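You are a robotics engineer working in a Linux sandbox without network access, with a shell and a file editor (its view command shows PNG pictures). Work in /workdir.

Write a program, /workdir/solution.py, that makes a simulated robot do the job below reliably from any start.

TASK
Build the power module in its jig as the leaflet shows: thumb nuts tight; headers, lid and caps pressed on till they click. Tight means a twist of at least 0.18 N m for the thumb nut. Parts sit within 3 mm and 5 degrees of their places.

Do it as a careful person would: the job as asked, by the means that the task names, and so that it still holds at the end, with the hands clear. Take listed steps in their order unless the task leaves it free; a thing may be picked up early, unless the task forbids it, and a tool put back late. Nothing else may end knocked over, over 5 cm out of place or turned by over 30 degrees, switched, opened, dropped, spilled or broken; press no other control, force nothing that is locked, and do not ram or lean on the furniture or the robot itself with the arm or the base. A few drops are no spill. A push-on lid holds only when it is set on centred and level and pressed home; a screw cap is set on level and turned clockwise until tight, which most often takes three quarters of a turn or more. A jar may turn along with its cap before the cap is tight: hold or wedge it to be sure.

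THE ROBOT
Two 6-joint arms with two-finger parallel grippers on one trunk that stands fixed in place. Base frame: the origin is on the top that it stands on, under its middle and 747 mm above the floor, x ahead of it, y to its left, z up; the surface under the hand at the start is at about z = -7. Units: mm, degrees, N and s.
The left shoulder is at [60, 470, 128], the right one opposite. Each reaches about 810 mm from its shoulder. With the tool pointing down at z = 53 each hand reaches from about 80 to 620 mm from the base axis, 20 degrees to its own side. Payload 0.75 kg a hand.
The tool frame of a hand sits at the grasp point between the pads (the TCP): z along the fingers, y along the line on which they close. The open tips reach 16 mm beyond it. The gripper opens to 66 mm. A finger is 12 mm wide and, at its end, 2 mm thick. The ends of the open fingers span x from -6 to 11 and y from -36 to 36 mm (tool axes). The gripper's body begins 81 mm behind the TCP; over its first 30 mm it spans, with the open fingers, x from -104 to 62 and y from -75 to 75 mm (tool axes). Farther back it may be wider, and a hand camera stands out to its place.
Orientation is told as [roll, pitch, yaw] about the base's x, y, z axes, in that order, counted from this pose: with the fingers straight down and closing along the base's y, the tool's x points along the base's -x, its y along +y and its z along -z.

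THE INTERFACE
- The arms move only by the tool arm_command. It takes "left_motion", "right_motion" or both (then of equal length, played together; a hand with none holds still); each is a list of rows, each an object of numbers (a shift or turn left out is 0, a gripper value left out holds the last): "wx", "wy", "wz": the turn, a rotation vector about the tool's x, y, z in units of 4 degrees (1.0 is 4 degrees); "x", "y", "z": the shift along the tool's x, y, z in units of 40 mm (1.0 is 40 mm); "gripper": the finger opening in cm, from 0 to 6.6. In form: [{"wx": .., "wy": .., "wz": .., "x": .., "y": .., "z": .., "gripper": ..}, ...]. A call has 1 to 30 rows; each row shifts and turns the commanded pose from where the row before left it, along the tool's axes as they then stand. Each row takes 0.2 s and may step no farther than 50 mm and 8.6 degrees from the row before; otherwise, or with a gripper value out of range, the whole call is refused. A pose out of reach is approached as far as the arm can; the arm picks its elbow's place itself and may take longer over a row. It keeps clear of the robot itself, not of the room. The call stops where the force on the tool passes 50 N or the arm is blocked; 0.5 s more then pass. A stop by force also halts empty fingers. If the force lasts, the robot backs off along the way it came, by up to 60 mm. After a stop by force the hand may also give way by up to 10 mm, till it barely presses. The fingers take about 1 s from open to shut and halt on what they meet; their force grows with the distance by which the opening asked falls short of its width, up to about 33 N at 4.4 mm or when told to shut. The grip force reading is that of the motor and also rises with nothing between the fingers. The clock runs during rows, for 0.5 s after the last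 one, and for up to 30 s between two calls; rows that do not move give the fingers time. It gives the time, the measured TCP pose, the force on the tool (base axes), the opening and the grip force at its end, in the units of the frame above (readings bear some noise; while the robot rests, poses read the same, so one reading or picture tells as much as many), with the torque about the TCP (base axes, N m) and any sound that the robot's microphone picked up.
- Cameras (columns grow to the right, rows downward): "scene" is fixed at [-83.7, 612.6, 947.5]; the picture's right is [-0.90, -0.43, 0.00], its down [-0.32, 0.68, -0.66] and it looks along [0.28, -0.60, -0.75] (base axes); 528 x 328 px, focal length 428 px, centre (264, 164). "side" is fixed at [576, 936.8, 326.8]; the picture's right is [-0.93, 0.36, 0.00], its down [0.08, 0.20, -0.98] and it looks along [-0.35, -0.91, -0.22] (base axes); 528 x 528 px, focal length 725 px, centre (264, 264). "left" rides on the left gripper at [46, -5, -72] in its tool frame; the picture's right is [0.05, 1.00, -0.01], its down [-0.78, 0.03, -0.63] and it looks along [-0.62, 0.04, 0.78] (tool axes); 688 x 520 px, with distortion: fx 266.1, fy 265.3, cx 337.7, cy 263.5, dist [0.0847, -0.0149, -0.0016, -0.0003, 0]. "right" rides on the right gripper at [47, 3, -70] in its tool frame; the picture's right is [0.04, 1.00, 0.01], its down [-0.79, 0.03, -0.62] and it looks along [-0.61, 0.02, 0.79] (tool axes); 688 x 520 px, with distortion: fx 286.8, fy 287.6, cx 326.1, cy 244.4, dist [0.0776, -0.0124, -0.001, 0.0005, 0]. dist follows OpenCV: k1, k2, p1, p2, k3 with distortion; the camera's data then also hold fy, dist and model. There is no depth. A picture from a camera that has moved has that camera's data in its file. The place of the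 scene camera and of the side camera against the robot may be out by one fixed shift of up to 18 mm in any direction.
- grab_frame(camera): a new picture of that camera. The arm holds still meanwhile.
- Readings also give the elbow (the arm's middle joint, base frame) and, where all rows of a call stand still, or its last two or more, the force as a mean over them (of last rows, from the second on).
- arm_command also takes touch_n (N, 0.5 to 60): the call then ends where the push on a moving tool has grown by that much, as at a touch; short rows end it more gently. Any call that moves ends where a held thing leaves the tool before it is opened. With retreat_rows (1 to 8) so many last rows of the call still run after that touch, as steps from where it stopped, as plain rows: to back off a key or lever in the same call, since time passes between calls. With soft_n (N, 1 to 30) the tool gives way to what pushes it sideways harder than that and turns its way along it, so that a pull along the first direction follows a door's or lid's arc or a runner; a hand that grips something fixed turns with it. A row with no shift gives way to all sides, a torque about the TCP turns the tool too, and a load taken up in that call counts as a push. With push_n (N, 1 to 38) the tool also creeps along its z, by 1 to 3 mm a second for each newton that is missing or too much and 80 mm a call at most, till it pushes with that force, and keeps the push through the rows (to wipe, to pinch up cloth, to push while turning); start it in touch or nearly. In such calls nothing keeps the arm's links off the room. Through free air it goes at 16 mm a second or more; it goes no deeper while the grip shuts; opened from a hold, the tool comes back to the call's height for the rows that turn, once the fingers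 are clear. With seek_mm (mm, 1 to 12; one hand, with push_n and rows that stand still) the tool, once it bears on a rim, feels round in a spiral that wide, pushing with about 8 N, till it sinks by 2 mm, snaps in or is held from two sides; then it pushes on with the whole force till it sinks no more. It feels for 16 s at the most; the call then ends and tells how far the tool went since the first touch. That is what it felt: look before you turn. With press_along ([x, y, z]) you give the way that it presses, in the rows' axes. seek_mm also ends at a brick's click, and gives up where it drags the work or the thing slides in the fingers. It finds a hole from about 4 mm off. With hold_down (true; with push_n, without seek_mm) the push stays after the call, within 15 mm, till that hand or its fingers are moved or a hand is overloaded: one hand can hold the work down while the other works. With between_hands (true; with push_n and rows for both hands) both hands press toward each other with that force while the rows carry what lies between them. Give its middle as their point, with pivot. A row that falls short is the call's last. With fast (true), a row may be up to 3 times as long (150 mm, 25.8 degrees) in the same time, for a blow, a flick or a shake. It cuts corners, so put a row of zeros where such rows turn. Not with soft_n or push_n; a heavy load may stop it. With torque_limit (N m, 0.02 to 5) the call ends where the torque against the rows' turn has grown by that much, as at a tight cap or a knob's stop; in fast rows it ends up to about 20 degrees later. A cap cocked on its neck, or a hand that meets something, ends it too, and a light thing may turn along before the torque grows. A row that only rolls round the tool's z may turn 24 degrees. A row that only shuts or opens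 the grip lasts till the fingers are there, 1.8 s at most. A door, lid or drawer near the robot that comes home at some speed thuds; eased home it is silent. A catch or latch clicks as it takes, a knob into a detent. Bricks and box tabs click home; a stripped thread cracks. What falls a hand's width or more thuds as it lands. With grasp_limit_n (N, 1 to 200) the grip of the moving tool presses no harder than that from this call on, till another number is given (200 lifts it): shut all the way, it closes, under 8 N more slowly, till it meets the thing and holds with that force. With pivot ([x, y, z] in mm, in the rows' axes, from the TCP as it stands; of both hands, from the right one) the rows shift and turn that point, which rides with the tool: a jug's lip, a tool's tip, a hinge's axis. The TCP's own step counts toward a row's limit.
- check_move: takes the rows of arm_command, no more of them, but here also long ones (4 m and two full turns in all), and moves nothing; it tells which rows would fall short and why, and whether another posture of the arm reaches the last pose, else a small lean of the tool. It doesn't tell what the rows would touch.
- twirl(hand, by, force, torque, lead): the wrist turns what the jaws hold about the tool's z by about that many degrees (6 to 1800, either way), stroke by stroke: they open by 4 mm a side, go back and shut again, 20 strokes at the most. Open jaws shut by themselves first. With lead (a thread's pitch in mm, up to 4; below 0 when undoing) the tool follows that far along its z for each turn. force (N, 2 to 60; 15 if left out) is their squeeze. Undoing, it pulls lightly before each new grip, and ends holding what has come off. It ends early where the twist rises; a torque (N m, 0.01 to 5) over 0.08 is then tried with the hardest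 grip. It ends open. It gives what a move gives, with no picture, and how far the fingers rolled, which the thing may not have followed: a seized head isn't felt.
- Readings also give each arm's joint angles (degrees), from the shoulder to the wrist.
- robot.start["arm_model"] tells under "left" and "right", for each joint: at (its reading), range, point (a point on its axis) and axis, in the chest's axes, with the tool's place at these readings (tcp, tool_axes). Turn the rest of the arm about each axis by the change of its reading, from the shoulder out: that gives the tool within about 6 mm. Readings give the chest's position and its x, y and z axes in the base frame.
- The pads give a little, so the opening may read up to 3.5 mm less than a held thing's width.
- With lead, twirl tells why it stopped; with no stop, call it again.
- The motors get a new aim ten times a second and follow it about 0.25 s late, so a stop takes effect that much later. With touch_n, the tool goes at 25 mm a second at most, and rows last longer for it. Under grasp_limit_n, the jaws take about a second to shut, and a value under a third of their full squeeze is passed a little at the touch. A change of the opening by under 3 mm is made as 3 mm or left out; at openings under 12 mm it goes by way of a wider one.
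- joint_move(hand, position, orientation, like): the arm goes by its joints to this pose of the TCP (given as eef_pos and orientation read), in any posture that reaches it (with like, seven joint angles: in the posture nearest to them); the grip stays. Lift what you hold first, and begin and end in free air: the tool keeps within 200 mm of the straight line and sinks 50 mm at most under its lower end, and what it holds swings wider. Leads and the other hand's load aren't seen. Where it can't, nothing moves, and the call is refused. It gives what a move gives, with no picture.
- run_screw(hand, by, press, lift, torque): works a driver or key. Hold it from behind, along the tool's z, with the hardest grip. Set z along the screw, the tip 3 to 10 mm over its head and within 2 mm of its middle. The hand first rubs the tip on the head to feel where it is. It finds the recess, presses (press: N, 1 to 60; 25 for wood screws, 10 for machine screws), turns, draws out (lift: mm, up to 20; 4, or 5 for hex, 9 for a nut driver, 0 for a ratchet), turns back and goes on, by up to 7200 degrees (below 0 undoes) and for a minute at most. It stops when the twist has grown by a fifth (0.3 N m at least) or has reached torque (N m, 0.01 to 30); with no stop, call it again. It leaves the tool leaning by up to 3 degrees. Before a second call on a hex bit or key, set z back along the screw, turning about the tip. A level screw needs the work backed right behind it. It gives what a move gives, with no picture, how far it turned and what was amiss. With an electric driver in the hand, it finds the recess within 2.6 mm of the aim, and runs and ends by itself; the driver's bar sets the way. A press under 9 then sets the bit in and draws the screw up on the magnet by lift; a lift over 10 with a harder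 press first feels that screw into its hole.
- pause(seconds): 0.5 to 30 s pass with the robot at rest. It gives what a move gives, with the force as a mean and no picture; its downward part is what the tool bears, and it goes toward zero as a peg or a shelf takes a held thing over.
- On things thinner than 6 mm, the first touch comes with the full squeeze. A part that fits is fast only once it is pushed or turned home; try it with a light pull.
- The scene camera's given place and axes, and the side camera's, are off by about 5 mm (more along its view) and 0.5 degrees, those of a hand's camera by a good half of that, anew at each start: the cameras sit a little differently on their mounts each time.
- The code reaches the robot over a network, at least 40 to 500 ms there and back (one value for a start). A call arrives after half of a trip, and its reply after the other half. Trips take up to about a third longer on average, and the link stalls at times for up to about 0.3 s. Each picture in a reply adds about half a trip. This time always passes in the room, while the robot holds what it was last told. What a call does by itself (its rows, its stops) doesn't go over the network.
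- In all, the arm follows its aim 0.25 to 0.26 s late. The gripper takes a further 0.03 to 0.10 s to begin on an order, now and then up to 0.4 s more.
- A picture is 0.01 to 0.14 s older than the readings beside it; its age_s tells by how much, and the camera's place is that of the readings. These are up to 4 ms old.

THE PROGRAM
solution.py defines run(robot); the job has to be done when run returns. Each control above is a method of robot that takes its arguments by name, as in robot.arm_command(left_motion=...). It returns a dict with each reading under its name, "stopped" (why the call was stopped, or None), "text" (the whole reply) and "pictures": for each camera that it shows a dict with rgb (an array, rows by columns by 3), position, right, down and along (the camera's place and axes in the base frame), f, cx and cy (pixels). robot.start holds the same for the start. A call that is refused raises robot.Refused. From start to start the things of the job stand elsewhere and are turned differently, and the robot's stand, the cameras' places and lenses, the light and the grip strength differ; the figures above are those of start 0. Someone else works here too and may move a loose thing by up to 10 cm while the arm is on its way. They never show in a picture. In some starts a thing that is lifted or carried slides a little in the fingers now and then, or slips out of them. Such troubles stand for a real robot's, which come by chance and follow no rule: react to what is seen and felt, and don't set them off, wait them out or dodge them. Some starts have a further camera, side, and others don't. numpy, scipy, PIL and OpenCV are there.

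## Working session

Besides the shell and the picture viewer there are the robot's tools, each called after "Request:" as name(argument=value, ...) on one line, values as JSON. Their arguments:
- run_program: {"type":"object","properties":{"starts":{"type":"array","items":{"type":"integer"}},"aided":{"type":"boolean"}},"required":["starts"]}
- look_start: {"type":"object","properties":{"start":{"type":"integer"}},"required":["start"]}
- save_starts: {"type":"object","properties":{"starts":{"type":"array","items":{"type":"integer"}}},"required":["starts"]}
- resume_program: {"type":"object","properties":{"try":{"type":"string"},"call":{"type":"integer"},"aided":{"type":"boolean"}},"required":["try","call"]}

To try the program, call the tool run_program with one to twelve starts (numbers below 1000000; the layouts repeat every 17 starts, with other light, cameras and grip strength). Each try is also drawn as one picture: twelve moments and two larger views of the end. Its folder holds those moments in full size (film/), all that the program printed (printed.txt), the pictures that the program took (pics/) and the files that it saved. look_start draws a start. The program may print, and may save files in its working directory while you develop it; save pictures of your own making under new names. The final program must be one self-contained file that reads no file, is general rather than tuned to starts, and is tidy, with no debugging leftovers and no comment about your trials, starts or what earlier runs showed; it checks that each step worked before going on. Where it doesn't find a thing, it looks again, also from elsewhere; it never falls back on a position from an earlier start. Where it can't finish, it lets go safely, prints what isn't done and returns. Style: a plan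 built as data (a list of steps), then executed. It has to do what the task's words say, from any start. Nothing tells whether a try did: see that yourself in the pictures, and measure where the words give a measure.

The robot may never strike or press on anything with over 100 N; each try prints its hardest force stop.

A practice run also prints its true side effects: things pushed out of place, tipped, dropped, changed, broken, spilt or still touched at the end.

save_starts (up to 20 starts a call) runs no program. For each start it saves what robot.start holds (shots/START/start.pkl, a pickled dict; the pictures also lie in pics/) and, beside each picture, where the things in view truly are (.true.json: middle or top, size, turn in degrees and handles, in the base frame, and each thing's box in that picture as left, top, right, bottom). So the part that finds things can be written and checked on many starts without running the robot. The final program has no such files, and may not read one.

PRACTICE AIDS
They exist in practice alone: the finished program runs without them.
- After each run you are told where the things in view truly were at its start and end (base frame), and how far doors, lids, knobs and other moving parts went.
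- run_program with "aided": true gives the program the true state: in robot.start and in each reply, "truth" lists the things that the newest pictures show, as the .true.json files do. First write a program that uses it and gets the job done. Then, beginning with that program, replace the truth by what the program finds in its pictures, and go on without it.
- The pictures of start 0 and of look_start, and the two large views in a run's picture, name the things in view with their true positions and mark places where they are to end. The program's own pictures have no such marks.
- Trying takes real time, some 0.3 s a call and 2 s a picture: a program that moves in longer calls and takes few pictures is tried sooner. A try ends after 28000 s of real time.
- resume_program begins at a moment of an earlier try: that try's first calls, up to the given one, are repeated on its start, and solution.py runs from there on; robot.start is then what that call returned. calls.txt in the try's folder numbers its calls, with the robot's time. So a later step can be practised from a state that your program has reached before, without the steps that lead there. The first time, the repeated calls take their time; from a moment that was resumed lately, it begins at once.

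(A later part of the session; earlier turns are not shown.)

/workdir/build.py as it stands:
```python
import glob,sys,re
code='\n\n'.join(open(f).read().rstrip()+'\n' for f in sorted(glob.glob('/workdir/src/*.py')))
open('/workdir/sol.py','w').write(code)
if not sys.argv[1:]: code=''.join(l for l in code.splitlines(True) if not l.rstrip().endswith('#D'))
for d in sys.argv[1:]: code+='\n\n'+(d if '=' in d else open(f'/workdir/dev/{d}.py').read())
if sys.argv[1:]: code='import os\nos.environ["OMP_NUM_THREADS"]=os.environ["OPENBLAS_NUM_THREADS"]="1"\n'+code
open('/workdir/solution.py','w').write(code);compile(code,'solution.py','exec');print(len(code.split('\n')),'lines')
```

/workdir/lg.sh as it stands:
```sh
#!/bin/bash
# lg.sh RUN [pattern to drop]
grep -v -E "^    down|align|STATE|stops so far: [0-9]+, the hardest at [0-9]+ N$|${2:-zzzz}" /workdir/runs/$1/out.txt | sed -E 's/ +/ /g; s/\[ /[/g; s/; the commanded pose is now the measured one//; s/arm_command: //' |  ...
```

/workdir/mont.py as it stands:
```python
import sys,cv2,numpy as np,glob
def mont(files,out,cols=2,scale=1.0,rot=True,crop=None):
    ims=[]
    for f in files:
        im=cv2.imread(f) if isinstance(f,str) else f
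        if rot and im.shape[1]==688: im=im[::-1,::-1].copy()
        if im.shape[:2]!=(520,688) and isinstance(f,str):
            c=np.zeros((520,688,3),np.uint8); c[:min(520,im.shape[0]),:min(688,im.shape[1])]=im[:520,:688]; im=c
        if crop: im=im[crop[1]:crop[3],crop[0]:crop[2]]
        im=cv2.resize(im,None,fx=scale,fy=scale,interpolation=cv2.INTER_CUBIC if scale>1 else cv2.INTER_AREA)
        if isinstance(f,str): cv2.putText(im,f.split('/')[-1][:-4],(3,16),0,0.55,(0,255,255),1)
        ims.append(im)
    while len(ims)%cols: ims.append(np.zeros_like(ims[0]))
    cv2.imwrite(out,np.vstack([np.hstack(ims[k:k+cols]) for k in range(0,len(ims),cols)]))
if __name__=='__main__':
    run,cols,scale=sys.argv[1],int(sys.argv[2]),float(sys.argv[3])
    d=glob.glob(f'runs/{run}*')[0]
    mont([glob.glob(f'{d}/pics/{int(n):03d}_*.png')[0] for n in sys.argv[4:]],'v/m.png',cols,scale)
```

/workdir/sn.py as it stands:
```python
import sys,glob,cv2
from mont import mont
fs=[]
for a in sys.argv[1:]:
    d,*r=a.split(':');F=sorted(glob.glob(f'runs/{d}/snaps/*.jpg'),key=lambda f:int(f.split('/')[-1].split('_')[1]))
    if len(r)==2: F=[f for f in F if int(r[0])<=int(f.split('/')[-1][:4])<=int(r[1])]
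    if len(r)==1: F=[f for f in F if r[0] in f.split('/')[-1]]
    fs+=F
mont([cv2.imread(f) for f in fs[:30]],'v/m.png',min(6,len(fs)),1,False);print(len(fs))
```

```bash
cd /workdir && ls runs/025_start41/state_* | tail -2; python3 build.py log state main "DEV.update(tries=6,until=9)" "FROM={41:('025',497)}"; ./lg.sh 025_start50 | grep -B22 -A3 'no click' | cut -c1-120; ./lg.sh 025_start1011 | grep -A22 'RES #172' | cut -c1-120
```

```text
runs/025_start41/state_0462.pkl
runs/025_start41/state_0497.pkl
2161 lines
 gripped #724 15.9 of 16.8 22.9 [0.9 -0.95 -0.82 0.08 -0. 0.06]
 in hand #727 0.92 33 [-0.05 -0. -0.23] [-0.07 -0.18 0.17]
 set down #730 [-0.29 0.23 0.55 -0.19 0.26 0.03]
 inspect yellow header #738 0.94 2 [-0.27 -0.27 -0.09 0.24 -0.01 0.31]
 grasp left 4.2 True leans [7, 8] [175.41 100.3 2.65] [271.52 69.9 25.87]
 last look #740 0.96 [0.48 0.25 0.4 0.04 0.34 0.1 ]
 gripped #747 6.4 of 7.4 27.0 [0.04 -0.7 1.51 -0.03 0.09 -0.31]
 in hand #750 0.95 37 [-0.43 -0.03 -0.3 ] [-0.04 -0.06 0.02]
 at #761 [-0.44 0.32 6. -0.1 0.33 0.09] [0.8, 0.2, 5.0] 0.6
 #762 joint_move: heard: snap
 at #762 [-0.05 -0.19 -0.02 -0.14 0.12 0.12] [1.4, 1.3, 5.0] -0.4
 seat yellow header #770 0.78 133 [0.54 -0.83 -0.14 -2.11 -1.26 0.51]
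== 14 press home the yellow header (34.5, -20.4, 12.4)
 press #777 [-0.59 -0.35 0.72] [2.4, -2.6, 13.9]
 press #778 [-0.49 -0.26 0.82] [2.1, -1.3, 19.1]
 press #779 [-0.49 -0.26 0.82] [-1.0, 2.8, 20.7]
 press #780 [-0.47 -0.31 0.86] [1.2, -4.0, 29.5]
 press #781 [-0.47 -0.21 0.96] [-0.5, 0.0, 30.7]
 press #782 [-0.47 -0.21 0.96] [2.5, -4.3, 38.2]
 press #783 [-0.47 -0.21 0.96] [0.4, -1.0, 40.6]
 press #784 [-0.47 -0.21 1.06] [1.8, -3.7, 48.6]
 seat yellow header #791 0.9 133 [0.33 0.38 0.06 1.06 -1.03 -0.2 ]
RES no click #791 yellow header 0.1
== 15 set in the lid (0, 6.2, 13.2)
 inspect lid #795 0.92 2 [-0.04 0.04 -0.09 -0.11 -0.01 0.06]
 grasp left 4.8 True leans [8, 8] [60.57 152.25 -3.09] [292.85 104.37 36.29]
RES #172 set in the nut the right arm stopped: stopped in row 20 (right hand): the held thing left the tool; the c
 spot warm [410.19 91.4 9.61] nut 0.76
 inspect nut #183 0.01 2 [3.42 0.74 2.28 -5.25 0.09 -0.04]
 spot warm [464.26 98.79 9.61] nut 0.74
set in the nut: the nut is not where it was
RES #183 set in the nut the nut is not where it was
 inspect nut #188 0.69 2 [0.66 0.11 1.01 -0.1 0.22 -0. ]
 grasp left 14.5 False leans [1, 0] [462.72 98.14 11.76] [174.85 267.21 12.65]
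 last look #191 0.69 [-0.96 -0.05 0.44 0.02 0.59 0.01]
 gripped #196 24.6 of 25.9 32.5 [0.81 0.1 0.72 0.11 0.4 -0.11]
 in hand #199 0.72 116 [-0.16 0.27 0.21] [-0. -0.28 0.31]
 set down #204 [-1.05 -0.16 -0.55 -0.11 0.12 0.06]
 inspect nut #212 0.74 2 [-0.12 -0.08 0.03 -0.08 -0.55 0.02]
 grasp left 11.5 True leans [45, 45] [175.19 250.52 11.43] [299.18 136.19 39.13]
 last look #214 0.75 [0.07 0.01 -0.41 -0.01 -0.45 0. ]
 gripped #219 24.6 of 25.9 32.6 [-0.63 -0.59 0.22 -0.6 0.01 -0.01]
 in hand #222 0.81 111 [-0.37 0.13 -0.08] [0.15 -0.44 -0.15]
 at #229 [0.18 -0.36 8.55 0.21 0.06 0.52] [1.5, -0.1, 2.4] 0.3
 at #230 [0.24 0.02 6.25 0.21 0.06 0.62] [3.1, 0.3, 6.2] 2.4
 seat nut #238 0.65 272 [0.17 0.09 5.45 0.06 0.12 0. ]
== 3 tighten the nut (-72, 0, 10)
 snug #331 0.16 beyond free 645
 twists #341 [0.26 0.25 0.27 0.29 0.34] 0.09
```

Request:
resume_program(try="025_start41", call=497)

```text
start 41: the program ran to its end; ended at 1148 s after 165 calls; force stops 0; side effects: none; picture: runs/026_start41/film.png
truly, at the start (base frame, mm): copper base plate middle [209.0, 337.0, 11.0], turned -85.0 degrees; module housing middle [296.0, 280.0, 14.0], turned -79.0 degrees; chip substrate middle [362.0, 110.0, 12.0], turned -98.0 degrees; chip substrate middle [278.0, -189.0, 18.0], turned 52.0 degrees; chip substrate middle [265.0, -253.0, 18.0], turned 174.0 degrees; thumb nut middle [446.0, -130.0, 13.0], turned -76.0 degrees; thumb nut middle [390.0, -17.0, 7.0], turned 94.0 degrees; blue signal header middle [203.0, 31.0, -1.0], turned 118.0 degrees; green signal header middle [285.0, -87.0, -1.0], turned 149.0 degrees; yellow signal header middle [336.0, -370.0, -1.0], turned 142.0 degrees; module lid middle [363.0, 424.0, 8.0], turned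 -156.0 degrees; terminal cap middle [573.0, -105.0, 2.0], turned 162.0 degrees; terminal cap middle [217.0, -35.0, 2.0], turned -64.0 degrees; terminal cap middle [415.0, -229.0, 7.0], turned -178.0 degrees; leaflet middle [585.0, 136.0, 128.0], turned -84.0 degrees
truly, at the end (base frame, mm): copper base plate middle [282.0, 68.0, 20.0], turned -83.0 degrees; module housing middle [282.0, 67.0, 30.0], turned -83.0 degrees; chip substrate middle [284.0, 100.0, 40.0], turned -83.0 degrees; chip substrate middle [288.0, 68.0, 40.0], turned -83.0 degrees; chip substrate middle [292.0, 36.0, 40.0], turned -83.0 degrees; thumb nut middle [290.0, 0.0, 44.0], turned 105.0 degrees; thumb nut middle [274.0, 135.0, 44.0], turned -17.0 degrees; blue signal header middle [203.0, 31.0, -1.0], turned 118.0 degrees; green signal header middle [285.0, -87.0, -1.0], turned 149.0 degrees; yellow signal header middle [336.0, -370.0, -1.0], turned 142.0 degrees; module lid middle [363.0, 424.0, 8.0], turned -156.0 degrees; terminal cap middle [573.0, -105.0, 2.0], turned 162.0 degrees; terminal cap middle [217.0, -35.0, 2.0], turned -64.0 degrees; terminal cap middle [415.0, -229.0, 7.0], turned -178.0 degrees; leaflet middle [585.0, 136.0, 128.0], turned -84.0 degrees
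RES #617 set in the substrate the substrate does not go into its seat
RES done #662 1147.9 cpu 6
```

```bash
cd /workdir; ./lg.sh 026_start41 | cut -c1-110 | head -90; python3 sn.py 026_start41:497:670
```

```text
== 8 set in the substrate (34.5, 6.5, 4)
 inspect substrate #501 0.84 2 [-0.24 -0.44 0.2 0.41 0.49 0. ]
 grasp right 4.2 True leans [0, 0] [267.81 -255.7 18.16] [295.99 32.06 21.53]
 last look #503 0.84 [0.24 0.08 0.28 -0.22 -0.09 -0.18]
 gripped #510 9.8 of 11.2 32.7 [0.74 1.39 1.51 -0.5 0.2 -0.11]
 doubt in hand 0.87 (np.float64(1.1432259179099986), np.float64(11.525962516321629))
 in hand #513 0.82 98 [-1.64 -0.55 -2.12] [0.61 -10.56 4.67]
 at #525 [0.02 0.5 13.77 0.04 -0.08 0.04] [-0.2, 1.4, 3.3] 0.3
 at #526 [-0.09 0.4 8.66 -0.05 -0.13 0.07] [0.1, 1.2, 3.5] 0.2
 at #527 [0.12 0.43 3.66 -0. -0.21 0.19] [-0.8, 1.1, 3.0] 0.2
 at #528 [-0.37 0.9 2.65 0.1 -0.02 0.22] [0.5, 4.5, 10.5] 4.2
 at #530 [-0.53 0.95 2.56 0.24 0.33 -0.12] [-1.2, -0.7, 7.1] wiggled
 at #531 [-0.15 0.99 2.37 0.35 0.17 -0.05] [-0.7, 4.0, 7.5] wiggled
 in hand #534 0.87 50 [0.05 0.04 -0.01] [-0.39 0.66 -0.23]
 at #537 [0.38 0.49 12.91 -0.29 0.11 0.22] [-0.8, 0.3, 2.8] -0.0
 at #538 [0.15 0.55 8.4 -0.3 0.11 0.25] [-0.5, 1.0, 3.9] 0.5
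 at #539 [0.05 0.5 2.8 -0.23 0.17 0.39] [-1.1, 1.0, 2.4] -0.1
 at #540 [-0.38 0.59 1.99 -0.29 0.25 0.41] [0.2, 2.6, 8.7] 3.4
 at #542 [-0.29 0.8 2.02 0.05 0.14 0.07] [-4.1, -5.7, 4.9] wiggled
 at #543 [-0.45 1.05 1.94 0.25 0.05 -0.06] [-1.5, -2.7, 8.3] wiggled
 in hand #546 0.83 50 [-0. -0. -0.] [-0. -0. -0.]
 at #553 [0.3 0.58 12.5 -0.06 -0.2 0.15] [-1.3, 1.0, 2.6] -0.8
 at #554 [0.14 0.77 8.4 0.01 -0.14 0.18] [-1.4, 1.5, 3.0] 0.1
 at #555 [0.17 0.57 2.99 0.01 -0.14 0.22] [0.0, 0.7, 3.1] -0.3
 at #556 [-0.33 0.95 1.89 0.08 -0.08 0.33] [0.1, 3.2, 9.1] 3.1
 at #558 [-0.73 1.09 1.69 0.14 0.21 -0.02] [-2.6, -1.8, 6.5] wiggled
 at #559 [-0.25 1.15 1.63 0.45 -0.05 -0.19] [-4.2, -6.0, 5.6] wiggled
 in hand #562 0.83 49 [-0.13 -0.04 -0.27] [-0.05 0.07 -0.19]
 at #567 [0.15 0.19 13.3 -0.1 0.16 -0.01] [0.1, 1.8, 2.6] -0.0
 at #568 [-0.11 0.13 8.1 -0.11 0.16 0.03] [-0.4, 1.1, 3.4] -0.2
 at #569 [-0.18 -0.15 2.89 -0.11 0.16 0.17] [-0.6, 0.8, 3.9] -0.4
 at #570 [-0.49 0.31 1.89 -0.03 0.22 0.08] [0.8, 3.2, 8.7] 3.0
 at #572 [-0.14 0.78 1.82 0.3 0.1 -0.06] [-0.6, 2.1, 5.8] wiggled
 at #573 [-0.26 0.9 1.62 0.52 0.13 0.23] [0.9, 4.1, 8.5] wiggled
 in hand #576 0.85 49 [0.03 -0.01 -0.25] [0.09 0.76 0.05]
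 at #583 [-0.73 0.75 12.9 0.21 -0. 0.06] [-0.7, 0.7, 2.9] -0.8
 at #584 [-0.12 0.48 7. 0.17 -0.14 0.18] [0.1, 1.5, 3.2] -1.7
 at #585 [0.01 0.09 3.09 0.19 0. 0.24] [-0.8, 1.4, 3.3] -0.6
 at #586 [-0.82 0.91 2.18 0.3 0.19 0.26] [0.2, 2.5, 9.3] 3.1
 at #588 [-0.89 1.07 2.2 0.36 0.12 0.04] [-1.3, 2.6, 10.0] wiggled
 at #589 [-1.02 1.14 2.09 0.3 0.2 0.06] [1.3, 6.2, 9.4] wiggled
 in hand #592 0.87 48 [-0.22 0.13 -0.31] [0.08 -0.44 -0.08]
 at #595 [0.47 0.6 14.01 -0.15 0.08 0.09] [-0.6, 1.3, 3.2] 1.4
 at #596 [0.43 0.53 9. -0.16 0.08 0.23] [0.2, 1.9, 3.4] 1.4
 at #597 [0.41 0.2 3.99 -0.22 0.16 0.28] [0.0, 2.5, 2.4] 1.4
 at #598 [-0.04 0.7 2.19 -0.06 0.28 0.3 ] [1.2, 5.4, 10.0] 4.6
 at #600 [0.27 0.73 2.02 0.23 0.26 -0.22] [-0.8, 0.3, 5.3] wiggled
 at #601 [0.35 0.72 1.89 0.1 0.4 0.22] [-4.0, -7.0, 2.6] wiggled
 in hand #604 0.8 49 [0.15 -0.02 -0.2 ] [0. 0.96 -0.08]
 at #609 [0.04 0.3 12.48 0.27 0.11 0.03] [0.9, 3.4, 2.9] -1.2
 at #610 [-0.03 0.4 7.98 0.18 0.06 0.05] [-0.6, 1.3, 3.3] -0.7
 at #611 [-0.27 0.45 3.27 0.18 0.06 0.08] [0.0, 1.8, 3.1] -0.4
 at #612 [-0.39 0.92 2.46 0.36 0.31 0.12] [1.0, 5.1, 10.5] 3.5
 at #614 [-0.52 1.02 2.38 0.51 0.3 -0.09] [-0.9, 3.2, 8.2] wiggled
 at #615 [-0.64 1.19 2.1 0.79 0.26 -0.21] [1.0, 6.9, 8.7] wiggled
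set in the substrate: the substrate does not go into its seat
RES #617 set in the substrate the substrate does not go into its seat
 in hand #621 0.79 47 [-0.13 0.05 -0.16] [-0.03 -0.24 -0.32]
 set down #626 [-0.92 -0.68 -0. -0.12 0.15 0.18]
 inspect substrate #634 0.83 2 [-0.27 -0.61 -0.15 0.13 -0.02 -0.09]
 grasp right 5.2 True leans [7, 8] [269.1 -254.54 18.01] [295.99 32.06 21.53]
 last look #636 0.89 [-0.71 0.27 -0.69 -0.11 0.22 0.65]
 gripped #641 9.8 of 11.2 32.8 [0.09 -0.8 1.01 -0.12 -0.09 -0.21]
 in hand #644 0.8 73 [-0.7 0.01 -0.34] [-0.11 -0.01 0.09]
 at #649 [-0.03 0.34 14.65 -0.27 0.14 -0.13] [-1.0, 2.0, 3.6] 1.3
 at #650 [-0.26 0.04 9.15 -0.37 0.12 -0.08] [-0.1, 1.4, 3.9] 0.8
 at #651 [-0.28 0.06 3.35 -0.38 0.12 -0.04] [0.7, 0.6, 2.7] 0.0
 at #652 [-0.28 0.11 0.45 -0.38 0.12 -0.02] [1.4, 2.9, 5.9] 2.0
 seat substrate #660 0.82 68 [-0.02 0.63 1.2 0.5 -0.23 -0.21]
RES done #662 1147.9 cpu 6
17
```

View /workdir/v/m.png

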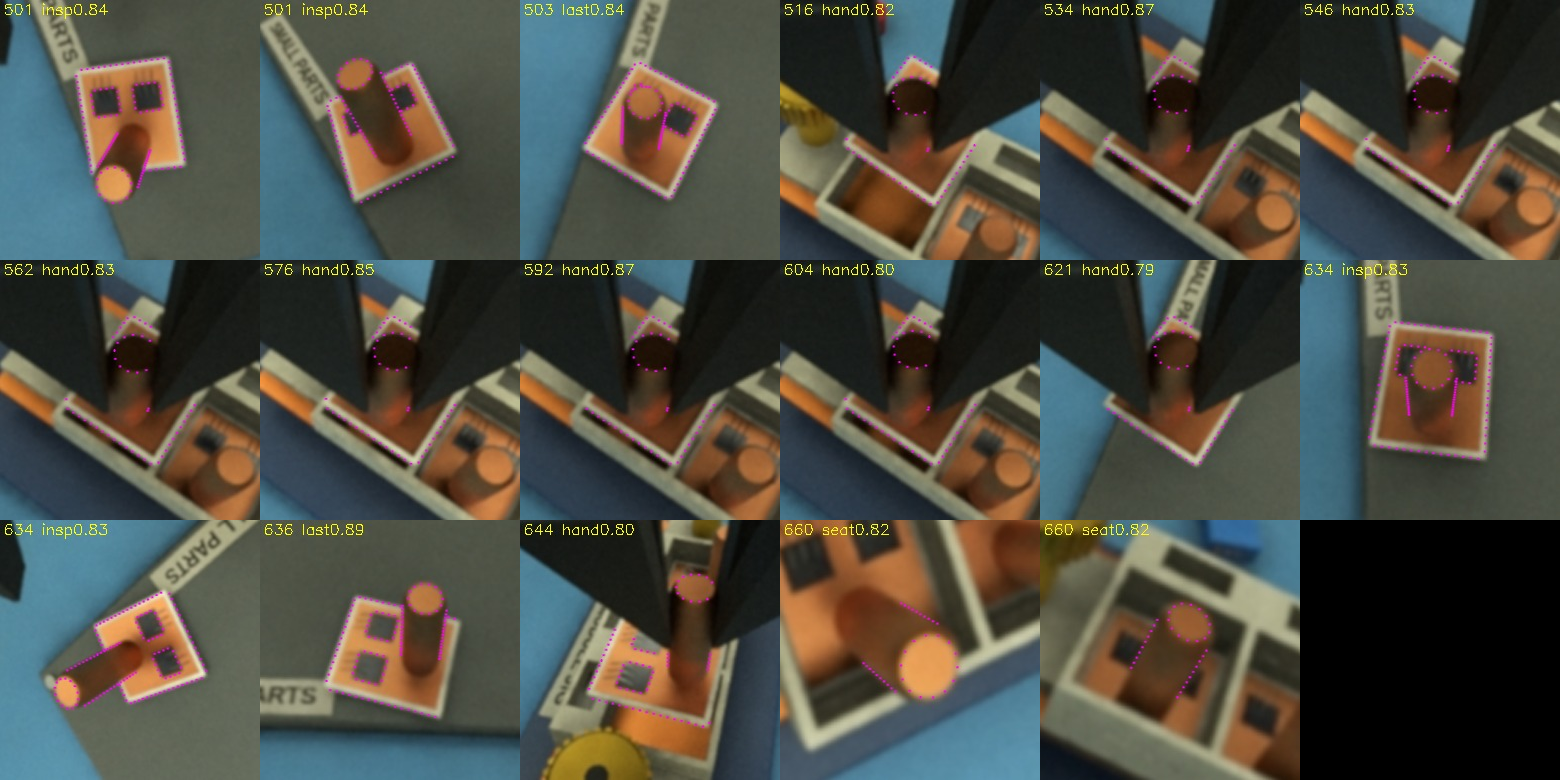

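```bash
cd /workdir && ls && wc -l src/*.py && cat src/90_steps.py
```

```text
__pycache__
a1.py
a10.py
a11.py
a12.py
a13.py
a14.py
a15.py
a2.py
a20.py
a21.py
a22.py
a23.py
a24.py
a25.py
a26.py
a27.py
a28.py
a29.py
a3.py
a30.py
a31.py
a32.py
a33.py
a34.py
a35.py
a36.py
a37.py
a38.py
a39.py
a4.py
a40.py
a41.py
a42.py
a43.py
a44.py
a45.py
a46.py
a47.py
a48.py
a49.py
a5.py
a6.py
a7.py
a8.py
a9.py
an1.py
an10.py
an11.py
an12.py
an13.py
an14.py
an15.py
an16.py
an2.py
an3.py
an4.py
an5.py
an6.py
an7.py
an8.py
an9.py
ba.py
build.py
dev
ed.py
jig0.pkl
jig1.pkl
kin.py
lay.py
lg.sh
mont.py
off.py
par1.pkl
par2.pkl
parts.pkl
pics
poses.pkl
poses2.pkl
recal.py
runs
shots
sn.py
sol.py
solution.py
src
src_bak_0345
src_bak_0515
src_bak_0700
src_bak_0900
st.py
start0
tl.py
tr.py
v
vis0.py
   211 src/10_geometry.py
    30 src/20_hand.py
   217 src/30_vision.py
   263 src/40_arm.py
    87 src/50_models.py
   134 src/60_world.py
   133 src/70_calibration.py
   112 src/75_finding.py
   121 src/78_survey.py
   170 src/80_grasping.py
   129 src/82_looking.py
   212 src/85_handling.py
   210 src/90_steps.py
  2029 total
# ---------------------------------------------------------------- the plan and its steps

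class Step(namedtuple('Step', 'action name seat')):
    """What is done, to which part, and where that sits on the jig's block at nominal size."""

    def __str__(self):
        return f'{self.action.__name__.replace("_", " ")} the {self.name}'


TIGHT = .18         # N m
THREAD_PITCH = 1.
STROKE = 270        # degrees that the wrist turns a nut in one grip

# Heights of a model over its seat: where it first meets it, where it is brought, and where it may be let go if it stalls.
Entry = namedtuple('Entry', 'first goal enough')
ENTRIES = {'plate': (20.5, 0, 1.6), 'housing': (16.5, 0, 1.6), 'nut': (10.5, 5.8, 7.4), 'substrate': (16, 0, 1.6),
           'header': (7.6, 1.6, 3.2), 'lid': (27.5, 12, 16), 'cap': (10.2, 1.7, 3.3)}

# How far beside and over its seat a model may lie, and how far turned, before it is fastened.
LOOSE_FIT = {'nut': (2.2, 8, 12), 'header': (2.2, 3.4, 7), 'lid': (3.3, 4.5, 4), 'cap': (2.2, 3.5, 7)}


def seat_of(bench, step):
    """The step's seat in the base frame; what goes into the housing follows where that truly sits."""
    block = bench.fixtures['jig'].place @ shift(BED * bench.scale * Z)
    housing = [part.place for part in bench.parts if part.name == 'housing' and part.seated]
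    if housing and step.name not in ('plate', 'housing', 'nut'):
        block = block @ twist(untwist(inv(block) @ housing[0]) * [1, 1, 0, 0, 0, 1])
    return block @ shift(np.multiply(step.seat, bench.scale))


def part_on(bench, step):
    """The part of the step's kind that is on its seat, rightly or not, if any."""
    return next((part for part in bench.parts if part.name == step.name
                 and np.linalg.norm((part.place - seat_of(bench, step))[:2, 3]) < 6), None)


def take(bench, name, target):
    """Gets a part of this kind into a hand, so held that it can be brought to the target."""
    if not bench.loose(name):
        raise GiveUp(f'no {name} was found')
    part = min(bench.loose(name), key=lambda part: np.linalg.norm(part.middle - target[:3, 3]))
    for _ in range(5):
        arm = nearest_arm(bench, part.middle)
        pictures = inspect(bench, arm, part)
        if part.kind.model in ('header', 'cap') and not part.ends_known:
            check_ends(bench, arm, part)
        grasp = choose_grasp(bench, part, target)
        if not grasp:
            raise Trouble(f'there is no way to take the {name}')
        print('  grasp', grasp.arm.side, round(grasp.cost, 1), grasp.final, 'leans', [round(angle_between((p @ inv(grasp.hold))[:3, 2], -Z) / DEG) for p in (grasp.origin, grasp.target)], part.middle, grasp.target[:3, 3])  #D
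        grasp.arm.tried += [place @ inv(grasp.hold) for place in (grasp.origin, grasp.target)]
        pick(bench, grasp, pictures if grasp.arm is arm else inspect(bench, grasp.arm, part))
        if grasp.final:
            return grasp
        set_down(bench, grasp.target)
    raise Trouble(f'the {name} could not be turned the right way')


def sits_right(bench, part, seat):
    """Whether a part is seen to lie in its seat, ready to be fastened."""
    return np.less(look_at_seat(bench, part, seat), LOOSE_FIT.get(part.kind.model, (2.2, 1.8, 4))).all()


def set_in(bench, step):
    entry = Entry(*np.multiply(ENTRIES[KINDS[step.name].model], bench.scale))
    if not part_on(bench, step):
        search(bench, step.name)
    part, seat = part_on(bench, step), seat_of(bench, step)
    if not (part and (part.seated or sits_right(bench, part, seat))):
        part = take(bench, step.name, shift(entry.goal * Z) @ seat).part
        insert(bench, seat, entry)
        release(bench)
        if not sits_right(bench, part, seat):
            raise Trouble(f'the {step.name} does not sit right')
    part.seated = True
    return part


def wrist_friction(idle_twists):
    """What the wrist reads while it turns against nothing; rather too much than too little."""
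    return max(np.median(idle_twists), .7 * DEAD_BAND[5] / COMPLIANCE[5] / 1000)


def turn_until_snug(arm, idle_twists, free_turn):
    """One stroke on the nut in the fingers, in short steps beyond its free turn; true as soon as it resists."""
    turned_by = 0
    while turned_by < STROKE:
        angle = 90 if turned_by + 90 < free_turn else 22.5
        arm.roll(angle)
        turned_by += angle
        if arm.twist_felt > wrist_friction(idle_twists) + .1:
            print('    snug', robot_n(), round(arm.twist_felt - wrist_friction(idle_twists), 2), 'beyond free', round(turned_by - free_turn))  #D
            return True
        idle_twists.append(arm.twist_felt)
    return False


def firm_twist(arm, friction):
    """Turns the nut in the fingers on in small steps; gives the twist that it has borne three times."""
    twists = [0., 0., 0.]
    while len(twists) < 24 and sorted(twists)[-3] < 1.5 * TIGHT:
        arm.roll(1.5)
        twists.append(arm.twist_felt - friction)
    print('    twists', robot_n(), np.array(twists[3:]), round(friction, 2))  #D
    return sorted(twists)[-3]


def tighten(bench, step):
    nut, seat = set_in(bench, step), seat_of(bench, step)
    free_turn = ((nut.place - seat)[2, 3] - 1.3) * 360 / THREAD_PITCH
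    arm, tool = stand_over(bench, nut, apply(seat, 21 * bench.scale * Z), TIP * Z, 44, around(24))
    wound_back, idle_twists = tool @ spin('z', -140 * DEG - arm.solve(tool)[5]), []
    for _ in range(5):
        arm.roll(3)
        idle_twists.append(arm.twist_felt)
    snug, borne, tight = False, [], False
    for strokes in range(16):
        arm.come_down(wound_back, TIP * Z, 1.5, 2)
        arm.grip(0, grasp_limit_n=200 if snug else 20)
        if arm.opening < 20:
            raise Trouble('the fingers missed the nut')
        if snug:
            borne.append(firm_twist(arm, wrist_friction(idle_twists)))
            snug, tight = borne[-1] > .13, borne[-1] > 1.45 * TIGHT or sum(np.greater(borne, 1.2 * TIGHT)) > 2
        else:
            snug = turn_until_snug(arm, idle_twists, free_turn - strokes * STROKE)
        arm.relax()
        arm.grip(44)
        if tight:
            break
    print('  tight after', strokes, np.array(borne))  #D
    arm.line(shift(45 * Z) @ arm.tool)
    if look_at_seat(bench, nut, seat)[1] > 1.8 or not tight:
        raise Trouble('the nut is not yet tight on the housing')


def press_home(bench, step):
    part, seat = set_in(bench, step), seat_of(bench, step)
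    opening = PITCH * bench.scale - 2 if step.name == 'lid' else 0
    top = apply(part.place, part.shape.high * Z)
    turns = around(12) if step.name == 'cap' else np.radians([75, 90, 105, 255, 270, 285])
    arm, tool = stand_over(bench, part, top + 3 * Z, TIP, opening, turns)
    arm.come_down(tool, TIP, .9, 3)
    clicks = arm.clicks
    arm.nudge(-4 * Z)
    for _ in range(14):
        if arm.clicks > clicks or arm.force_felt > 43:
            break
        arm.nudge((top - apply(arm.tool, TIP)) * [1, 1, 0] - .4 * Z, 4)
        print('    press', robot_n(), apply(arm.tool, TIP) - top, arm.reply[arm.side + '_wrist_force'])  #D
    clicked, pressed_hard = arm.clicks > clicks, arm.force_felt > 38
    arm.relax()
    arm.line(shift(30 * Z) @ arm.tool)
    beside, over, turn = look_at_seat(bench, part, seat)
    if not clicked: print('RES no click', robot_n(), step.name, round(over, 1))  #D
    part.seated = beside < 2.5 and turn < 5 and (clicked and over < 2.5 or pressed_hard and over < .6)
    if not part.seated:
        raise Trouble(f'the {step.name} has not clicked home')


def make_plan(headers):
    """The leaflet's steps, given its headers from left to right."""
    parts = [('plate', (0, 0, 0), None), ('housing', (0, 0, 4), None)]
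    parts += [('nut', (k * STUD_X, 0, 10), tighten) for k in BOTH]
    parts += [('substrate', (k * PITCH, 6.5, 4), None) for k in THREE]
    parts += [(name, (k * PITCH, -20.4, 12.4), press_home) for k, name in zip(THREE, headers)]
    parts += [('lid', (0, 6.2, 13.2), press_home)]
    parts += [('cap', (k * PITCH, 14.7, 30.5), press_home) for k in THREE]
    return [Step(action, name, seat) for name, seat, fasten in parts for action in (set_in, fasten) if action]


def get_ready(bench):
    """Looks over the bench and reads the leaflet; gives the plan."""
    pictures = look_round(bench)
    plan = make_plan(read_leaflet(bench, pictures))
    discover(bench, pictures)
    bench.unknown_height = 0.
    return plan


def persevere(bench, what, action, *arguments):
    """Does something; after any trouble, or a reckoning with no result, tries it anew with the hand posed otherwise."""
    for arm in bench.arms:
        arm.tried = []
    for attempt in range(8):
        try:
            if attempt:
                recover(bench)
            return action(bench, *arguments)
        except (Trouble, ValueError, IndexError, cv2.error) as trouble:
            if not isinstance(trouble, Trouble): print('RES', traceback.format_exc())  #D
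            print(f'{what}: {trouble}')
            print('RES', robot_n(), what, str(trouble)[:90])  #D
            if attempt >= DEV.get('tries', 9): break  #D
    raise GiveUp(f'"{what}" went wrong time and again')


def run(robot):
    bench, to_do = Bench(robot), ['everything']
    try:
        to_do = persevere(bench, 'get ready', get_ready)
        while to_do:
            persevere(bench, to_do[0], to_do[0].action, to_do[0])
            del to_do[0]
        print('The power module is built.')
    except GiveUp as reason:
        print(f'Given up, as {reason}. Not done:', ', '.join(map(str, to_do)))
    with contextlib.suppress(GiveUp):
        persevere(bench, 'withdraw', withdraw)
```

```bash
cd /workdir && cat src/85_handling.py && cat src/82_looking.py
```

```text
# ---------------------------------------------------------------- taking a part and setting it down

WEIGHTS = {'plate': 2.7, 'housing': .5, 'nut': .6, 'lid': .5, 'substrate': .35}
METAL = ('plate', 'nut', 'substrate')


def pick(bench, grasp, pictures):
    """Takes a part, after a last look at it from just before it."""
    arm, part = grasp.arm, grasp.part
    bench.travel(arm, arm.solve(part.place @ inv(grasp.hold) @ shift(-50 * Z)))
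    picture = arm.photograph()
    still_there = measure(bench, part, [View(picture, picture.camera)], (2, 2, 1, 2, 2, 3), (5, 4, 3, 2))
    print('  last look', robot_n(), round(still_there.score, 2), untwist(inv(part.place) @ still_there.place) / U6)  #D
    snap('last%.2f' % still_there.score, picture, part.shape, still_there.place)  #D
    if still_there.score < .4:
        raise Trouble(f'the {part.name} seems to have been moved')
    part.place = measure(bench, part, views_of(bench, part, pictures + [picture]), (2, 2, 2, 3, 3, 4), (3, 2, 2)).place
    rest_on_floor(bench, part)
    arm.grip(grasp.width + 12)
    tool = part.place @ inv(grasp.hold)
    arm.line(shift(9 * Z) @ tool @ shift(-8 * Z), step=14, rest=0)
    arm.come_down(tool, PAD, 1.2, 3)
    before = arm.tool  #D
    arm.grip(0, grasp_limit_n=200 if part.name in METAL else 25)
    if arm.opening > grasp.width + 2:
        arm.relax()
        arm.grip(0)
    print('  gripped', robot_n(), arm.opening, 'of', round(grasp.width, 1), arm.reply[arm.side + '_gripper_force'], untwist(inv(before) @ arm.tool) / U6)  #D
    if not -4.5 < arm.opening - grasp.width < 2:
        raise Trouble(f'the fingers missed the {part.name}')
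    grasp.hold = shift(apply(inv(arm.tool) @ tool, PAD) * [1, 0, 1] - PAD) @ grasp.hold
    bench.held, arm.payload = grasp, WEIGHTS.get(part.name, 0.)
    arm.line(shift(40 * Z) @ arm.tool)


def slide_between(hold, other):
    """By how many mm at the pads, and by how many degrees, two holds differ."""
    change = untwist(shift(-PAD) @ other @ inv(hold) @ shift(PAD))
    return np.linalg.norm(change[:3]), np.linalg.norm(change[3:]) / DEG


def fit_in_hand(grasp, pictures):
    """Fits the held part to the pictures; it counts as slid down or swung only where that fits clearly better."""
    def merit(slid):
        change = untwist(slid.place @ inv(hold))
        unlikely = np.linalg.norm(change / [35, 15, 150, 2, 5, 3])
        return slid.score * np.sqrt(min(slid.count / (found.count + 1e-9), 1)) - unlikely

    down = -grasp.arm.tool_at(pictures[0].joints)[2, :3]
    plumb = spin('y', -np.arctan2(down[0], down[2])) @ shift(-PAD)
    shape, hold = grasp.part.shape, plumb @ grasp.hold
    views = [View(picture, plumb @ grasp.arm.eye) for picture in pictures]
    found = fit(shape, hold, views, [.01] * 6, [2])
    settled = fit(shape, hold, views, (.3, .3, .3, .5, 1, .5), (6, 4, 3, 2, 2))
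    found = settled if settled.score > found.score + .03 else found
    if found.score < .72:
        turns = [angle * Y for angle in range(-48, 49, 6)]
        turns += [angle * hold[:3, 2] for angle in (-4, 4, -8, 8, -13, 13) if grasp.part.name == 'substrate']
        best = max((fit(shape, twist(np.r_[depth * Z, turn * DEG]) @ hold, views, (.4, .4, 1, 1, 3, 1), (8, 6, 4, 3, 2, 2), slide=reach)
                    for turn in turns for depth, reach in ((0, 24), (-3, 0), (0, 0), (3, 0), (6, 0), (9, 0))), key=merit)
        found = best if merit(best) > found.score + .05 else found
    return found._replace(place=inv(plumb) @ found.place)


def measure_in_hand(bench):
    """Finds how the held part sits in the fingers, if in doubt against a second background; gives the first picture."""
    grasp, arm = bench.held, bench.held.arm
    picture = arm.photograph()
    found = fit_in_hand(grasp, [picture])
    if found.score < .6 or np.greater(slide_between(grasp.hold, found.place), (4, 8)).any():
        print('  doubt in hand', round(found.score, 2), slide_between(grasp.hold, found.place))  #D
        above = shift(20 * Z) @ arm.tool
        arm.line(above, shift([-12, 12 * arm.sign, 0]) @ above, rest=2)
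        found = fit_in_hand(grasp, [picture, arm.photograph()])
        arm.line(above)
    print('  in hand #%d' % picture.n, round(found.score, 2), found.count, apply(found.place, grasp.part.shape.middle) - apply(grasp.hold, grasp.part.shape.middle), untwist(found.place @ inv(grasp.hold))[3:] / DEG)  #D
    snap('hand%.2f' % found.score, picture, grasp.part.shape, found.place, picture.arm.eye)  #D
    if found.score < .48:
        raise Trouble(f'the {grasp.part.name} does not sit in the fingers as it should')
    swung = slide_between(grasp.hold, found.place)[1]
    grasp.hold, grasp.part.place = found.place, arm.tool @ found.place
    if swung > 13:
        raise Trouble(f'the {grasp.part.name} has swung round in the fingers')
    return picture


def carry(bench, place):
    arm = bench.held.arm
    bench.travel(arm, arm.solve(place @ inv(bench.held.hold)))


def release(bench):
    grasp, arm = bench.held, bench.held.arm
    grasp.part.place, bench.held, arm.payload = arm.tool @ grasp.hold, None, 0.
    arm.relax()
    arm.grip(grasp.width + 8)
    arm.line(arm.tool @ shift(-45 * Z))


def easiest_rest(bench, place):
    """This place, unless the held part can better be set down elsewhere as it now sits in the fingers."""
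    grasp = bench.held
    places = np.array([place, *stopovers(bench, grasp.part)])
    tools = places @ inv(grasp.hold)
    costs = strain(grasp.arm, tools) + REGRASP_COST * (np.arange(len(places)) > 0)
    costs += REGRASP_COST * angle_between(places[:, 2, :3], place[2, :3])
    usable = np.isfinite(costs)
    costs[usable] += crowding(bench, tools[usable], grasp.width + 8, grasp.part)
    return places[costs.argmin()]


def set_down(bench, place):
    """Sets the held part down on the bench."""
    arm = bench.held.arm
    carry(bench, shift(30 * Z) @ place)
    try:
        measure_in_hand(bench)
    except Trouble:
        if arm.opening < 3:
            raise
        place = easiest_rest(bench, place)
        carry(bench, shift(30 * Z) @ place)
    arm.come_down(shift(2.5 * Z) @ place @ inv(bench.held.hold), PAD, 1.5, 2)
    arm.nudge(((place - arm.tool @ bench.held.hold)[2, 3] - 2) * Z)
    print('  set down', robot_n(), untwist(inv(place) @ arm.tool @ bench.held.hold) / U6)  #D
    release(bench)


def sight_seat(bench, seat):
    """Where the held part has to go, in the arm's own reckoning, from one picture of both."""
    picture = measure_in_hand(bench)
    return nearest_turn(bench.held.part, picture.camera @ inv(aligned_view(bench, picture).camera) @ seat)


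def lower(grasp, seat, entry, guided):
    """Lowers the held part bit by bit into its seat; gives the height over it that was reached.

    Where it stalls too early, but below the height from which its seat guides it, it is wiggled.
    """
    def height():
        return (grasp.arm.tool @ grasp.hold - seat)[2, 3]

    arm, asked = grasp.arm, height()
    while height() > entry.goal + 1:
        before, travel = height(), min(height() - entry.goal + 1.5, 5)
        arm.nudge(-travel * Z)
        asked -= travel
        print('    at', robot_n(), untwist(inv(seat) @ grasp.arm.tool @ grasp.hold) / U6, grasp.arm.reply[grasp.arm.side + '_wrist_force'], round(height() - asked, 1))  #D
        if before - height() < .45 * travel:
            stalled = height()
            if entry.enough < stalled < guided:
                ease = max(stalled - asked - 3, 0)
                arm.nudge(ease * Z)
                asked += ease
                for angle in (.85, 1.4):
                    if stalled - height() < .6:
                        arm.wiggle(angle)
                        print('    at', robot_n(), untwist(inv(seat) @ grasp.arm.tool @ grasp.hold) / U6, grasp.arm.reply[grasp.arm.side + '_wrist_force'], 'wiggled')  #D
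            if stalled - height() < .6:
                break
    return height()


def insert(bench, seat, entry):
    """Lowers the held part into its seat, until it may be let go."""
    grasp, arm = bench.held, bench.held.arm
    carry(bench, shift((entry.first - entry.goal + 20) * Z) @ grasp.target)
    for attempt, beside in enumerate(.8 * np.array([0 * X, 0 * X, X, -X, Y, -Y, 0 * X])):
        aim = sight_seat(bench, seat)
        arm.come_down(shift(beside + (entry.first + 3) * Z) @ aim @ inv(grasp.hold), grasp.hold[:3, 3], .45, 5)
        height = lower(grasp, aim, entry, entry.first + (-3.5 if attempt < 5 else 3))
        if height <= entry.enough:
            return
        arm.nudge(10 * Z)
        arm.line(shift((entry.first + 9 - height) * Z) @ arm.tool, step=5)
    raise Trouble(f'the {grasp.part.name} does not go into its seat')


def stand_over(bench, part, point, tip, opening, turns):
    """Brings a hand, pointing down, just over the pose with its tip at a point of a seated part; gives arm and pose."""
    tools = shift(point) @ spin('z', turns + np.arctan2(part.place[1, 0], part.place[0, 0])) @ DOWN @ shift(-tip)
    costs = [strain(arm, tools) + abs(np.nan_to_num(arm.solve(tools)[:, 5])) / 3 + (arm is not bench.busy) for arm in bench.arms]
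    costs = np.array(costs) + np.minimum(crowding(bench, tools, opening, part), 50)
    arm, turn = divmod(costs.argmin(), len(turns))
    arm, tool = bench.arms[arm], tools[turn]
    arm.tried.append(tool)
    bench.travel(arm, arm.solve(shift(40 * Z) @ tool))
    arm.grip(opening, grasp_limit_n=200)
    arm.line(shift(15 * Z) @ tool, rest=0)
    return arm, tool


def recover(bench):
    """After a mishap: puts back what the hand still holds, and takes the hand up clear."""
    grasp, arm = bench.held, bench.busy
    arm.relax()
    if grasp and arm.opening > 3:
        arm.line(shift(35 * Z) @ arm.tool, step=5)
        set_down(bench, easiest_rest(bench, grasp.origin))
    elif grasp:
        grasp.part.place, bench.held, arm.payload = arm.tool @ grasp.hold, None, 0.
        bench.lose(grasp.part)
    if bench.clearance(arm, arm.joints[None])[0] < 12:
        arm.grip(arm.opening + 10)
        ways_out = [shift(up * Z) @ arm.tool @ shift(-back * Z) for up, back in ((15, 30), (30, 0), (0, 30))]
        arm.line(max(ways_out, key=lambda tool: min(spare_travel(arm.solve(tool)), 0)))


def withdraw(bench):
    """Ends with both hands empty and clear of the work."""
    recover(bench)
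    bench.park(*bench.arms)
# ---------------------------------------------------------------- looking closely, and searching

def nearest_arm(bench, point):
    return min(bench.arms, key=lambda arm: np.linalg.norm(arm.base[:3, 3] - point) - 60 * (arm is bench.busy))


def close_look(bench, arm, part, count=2):
    """Pictures of a part from near by, each from another side."""
    size, pictures = np.linalg.norm(part.shape.high - part.shape.low), []
    postures = bench.viewpoints(arm, part.middle, 110 + size * np.array([.5, 1.2, 1.2]) + [0, 0, 70], (0, 20, 40), around(8))
    sides = (arm.tool_at(postures) @ arm.eye)[:, :3, 3] - part.middle
    if arm.opening < 60:
        arm.grip(66)
    for _ in range(min(count, len(postures))):
        apart = np.min([0 * sides[:, 0] + .9] + [angle_between(sides, old.camera[:3, 3] - part.middle) for old in pictures], 0)
        bench.travel(arm, postures[np.argmin(abs(postures - arm.joints).max(1) + np.linalg.norm(sides, axis=1) / 50 - 4 * apart)])
        pictures.append(arm.photograph())
    return pictures


def search(bench, name):
    """Looks for a missing part round where it was lost and, unless another will do for now, all over the bench."""
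    near = [(part.middle, distance) for part in bench.lost if part.name == name for distance in (200, 280)][-2:]
    survey = [(np.array([x, y * sign, 0]), distance) for distance in (220, 300) for sign in BOTH for x, y in SURVEY]
    for index, (target, distance) in enumerate(near + survey):
        if name not in bench.missing() or index >= len(near) and bench.loose(name):
            return
        target = np.r_[target[:2], bench.top]
        arm = nearest_arm(bench, target)
        arm.grip(66)
        pictures = [look_down(bench, arm, target, distance, slants) for slants in ((0, 15, 30), (25, 40))]
        discover(bench, list(filter(None, pictures)))


def rest_on_floor(bench, part):
    """Takes out a small error in a loose part's height, by setting it on what lies under it."""
    skin = apply(part.place, part.shape.skin)
    lowest = skin[skin[:, 2] < skin[:, 2].min() + 1.5]
    floor = max(bench.floor(point, 0) for point in lowest[::1 + len(lowest) // 6])
    gap = lowest[:, 2].mean() - floor
    if abs(gap) < 2:
        part.place = shift(-.7 * gap * Z) @ part.place


def pins_shown(picture, face, scale):
    """How clearly a header's end face shows its row of four pins."""
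    colours = picture.colours_at(sheet(face, 14.4 * scale, 4.2 * scale, .18 * scale))
    colours = cv2.GaussianBlur(np.nan_to_num(colours), (1, 0), sigmaX=.1, sigmaY=2.5)
    colours -= cv2.blur(colours, (20, 1))
    ripple = np.linalg.norm((colours * np.exp(2j * np.pi * np.arange(colours.shape[1]) / 20)[:, None]).mean(1), axis=1)
    return (1.41 * ripple ** 2 / (np.linalg.norm(colours.std(1), axis=1) + .01)).max()


def top_shown(picture, part, end, scale):
    """How clearly a picture shows the top of a header or cap at this end; sure from 2 on."""
    view = View(picture, picture.camera)
    seen, reverse = [fit(part.shape, place, [view], (1, 1, .5, 1, 1, 2), (4, 3, 2)) for place in (end, end @ part.flip)]
    if part.name == 'cap':
        return 1.2 + 10 * (seen.score - reverse.score)
    return pins_shown(picture, seen.place @ shift(part.shape.high * Z), scale)


def check_ends(bench, arm, part):
    """Looks at a part's ends, and turns its model round if its top is at the other one."""
    ends, signs = (part.place, part.place @ part.flip), [1.2, 1.2]
    postures = bench.viewpoints(arm, part.middle, (115, 135, 160), (0, 35, 50), around(16), 12)
    eyes = (arm.tool_at(postures) @ arm.eye)[:, :3, 3]
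    others = [*bench.fixtures.values(), *bench.neighbours(part)]
    for index, end in enumerate(ends):
        face = end @ shift(part.shape.high * Z)
        askew = angle_between(eyes - face[:3, 3], face[:3, 2])
        effort = np.linalg.norm(eyes - face[:3, 3], axis=1) / 40 + 4 * askew + .4 * abs(postures - arm.joints).max(1)
        choice = next((k for k in np.argsort(effort) if askew[k] < 62 * DEG and not hidden_by(others, face[None, :3, 3], eyes[k], 1)[0]), None)
        if choice is not None and max(signs) < 2:
            bench.travel(arm, postures[choice])
            signs[index] = top_shown(arm.photograph(), part, end, bench.scale)
            snap('end%.1f' % signs[index], DEV['picture'], part.shape, end)  #D
    print('  ends', np.array(signs))  #D
    part.place, part.ends_known = ends[np.argmax(signs)], max(signs) > 2


def inspect(bench, arm, part):
    """Measures a loose part from near by; gives the pictures."""
    pictures = close_look(bench, arm, part)
    views = views_of(bench, part, pictures)
    found = measure(bench, part, views, (3, 3, 2, 5, 5, 8), slide=10)
    if part.name == 'cap' and not part.ends_known:
        part.place = part.place @ part.flip
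        found = max(found, measure(bench, part, views, (3, 3, 2, 5, 5, 8), slide=10), key=lambda found: found.score)
    print('  inspect', part.name, robot_n(), round(found.score, 2), len(views), untwist(inv(part.place) @ found.place) / U6)  #D
    for view in views: snap('insp%.2f' % found.score, view.picture, part.shape, found.place)  #D
    if found.score < GOOD_FIT:
        bench.lose(part)
        discover(bench, pictures)
        raise Trouble(f'the {part.name} is not where it was')
    part.place, part.score = found.place, max(found.score, SURE_FIT)
    return pictures


def aligned_view(bench, picture):
    """The view of a picture, its camera shifted by what the jig and the housing on it tell."""
    view, information, pull = View(picture, picture.camera), np.eye(3), np.zeros(3)
    things = [bench.fixtures['jig']] + bench.neighbours(bench.fixtures['jig'], 130)
    for thing in things:
        if thing.name == 'jig' or thing.name == 'housing' and thing.seated:
            others = [other for other in things if other is not thing]
            found = fit(thing.shape, thing.place, [view], (1.5, 1.5, 1, .01, .01, .01), (4, 3, 2), others)
            print('    align', thing.name, round(found.score, 2), found.count, found.place[:3, 3] - thing.place[:3, 3])  #D
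            if found.score > .6:
                information = information + found.information[:3, :3] / 10
                pull += found.information[:3, :3] / 10 @ (thing.place - found.place)[:3, 3]
    return View(picture, shift(np.linalg.solve(information, pull)) @ view.camera, .2)


def look_at_seat(bench, part, seat):
    """Measures a part on the jig; gives how far it is beside and over its seat, and how far it is turned."""
    starts = [part.place] + [shift(height * Z) @ nearest_turn(part, seat) for height in (0, 3, 6)]
    for arm in sorted(bench.arms, key=lambda arm: arm is not bench.busy):
        views = [aligned_view(bench, picture) for picture in close_look(bench, arm, part)]
        found = max((fit(part.shape, start, views, (2, 2, 4, 4, 4, 3), (6, 4, 3, 2, 2), bench.neighbours(part)) for start in starts),
                    key=lambda found: found.score * found.count / (found.count + 10))
        for view in views: snap('seat%.2f' % found.score, view.picture, part.shape, found.place, view.camera, others=bench.neighbours(part))  #D
        if found.score > .42:
            part.place = found.place
            off = untwist(inv(nearest_turn(part, seat)) @ part.place)
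            print('  seat', part.name, robot_n(), round(found.score, 2), found.count, off / U6)  #D
            return np.linalg.norm(off[:2]), off[2], np.linalg.norm(off[3:]) / DEG
    bench.lose(part)
    raise Trouble(f'the {part.name} is not on its seat')
```

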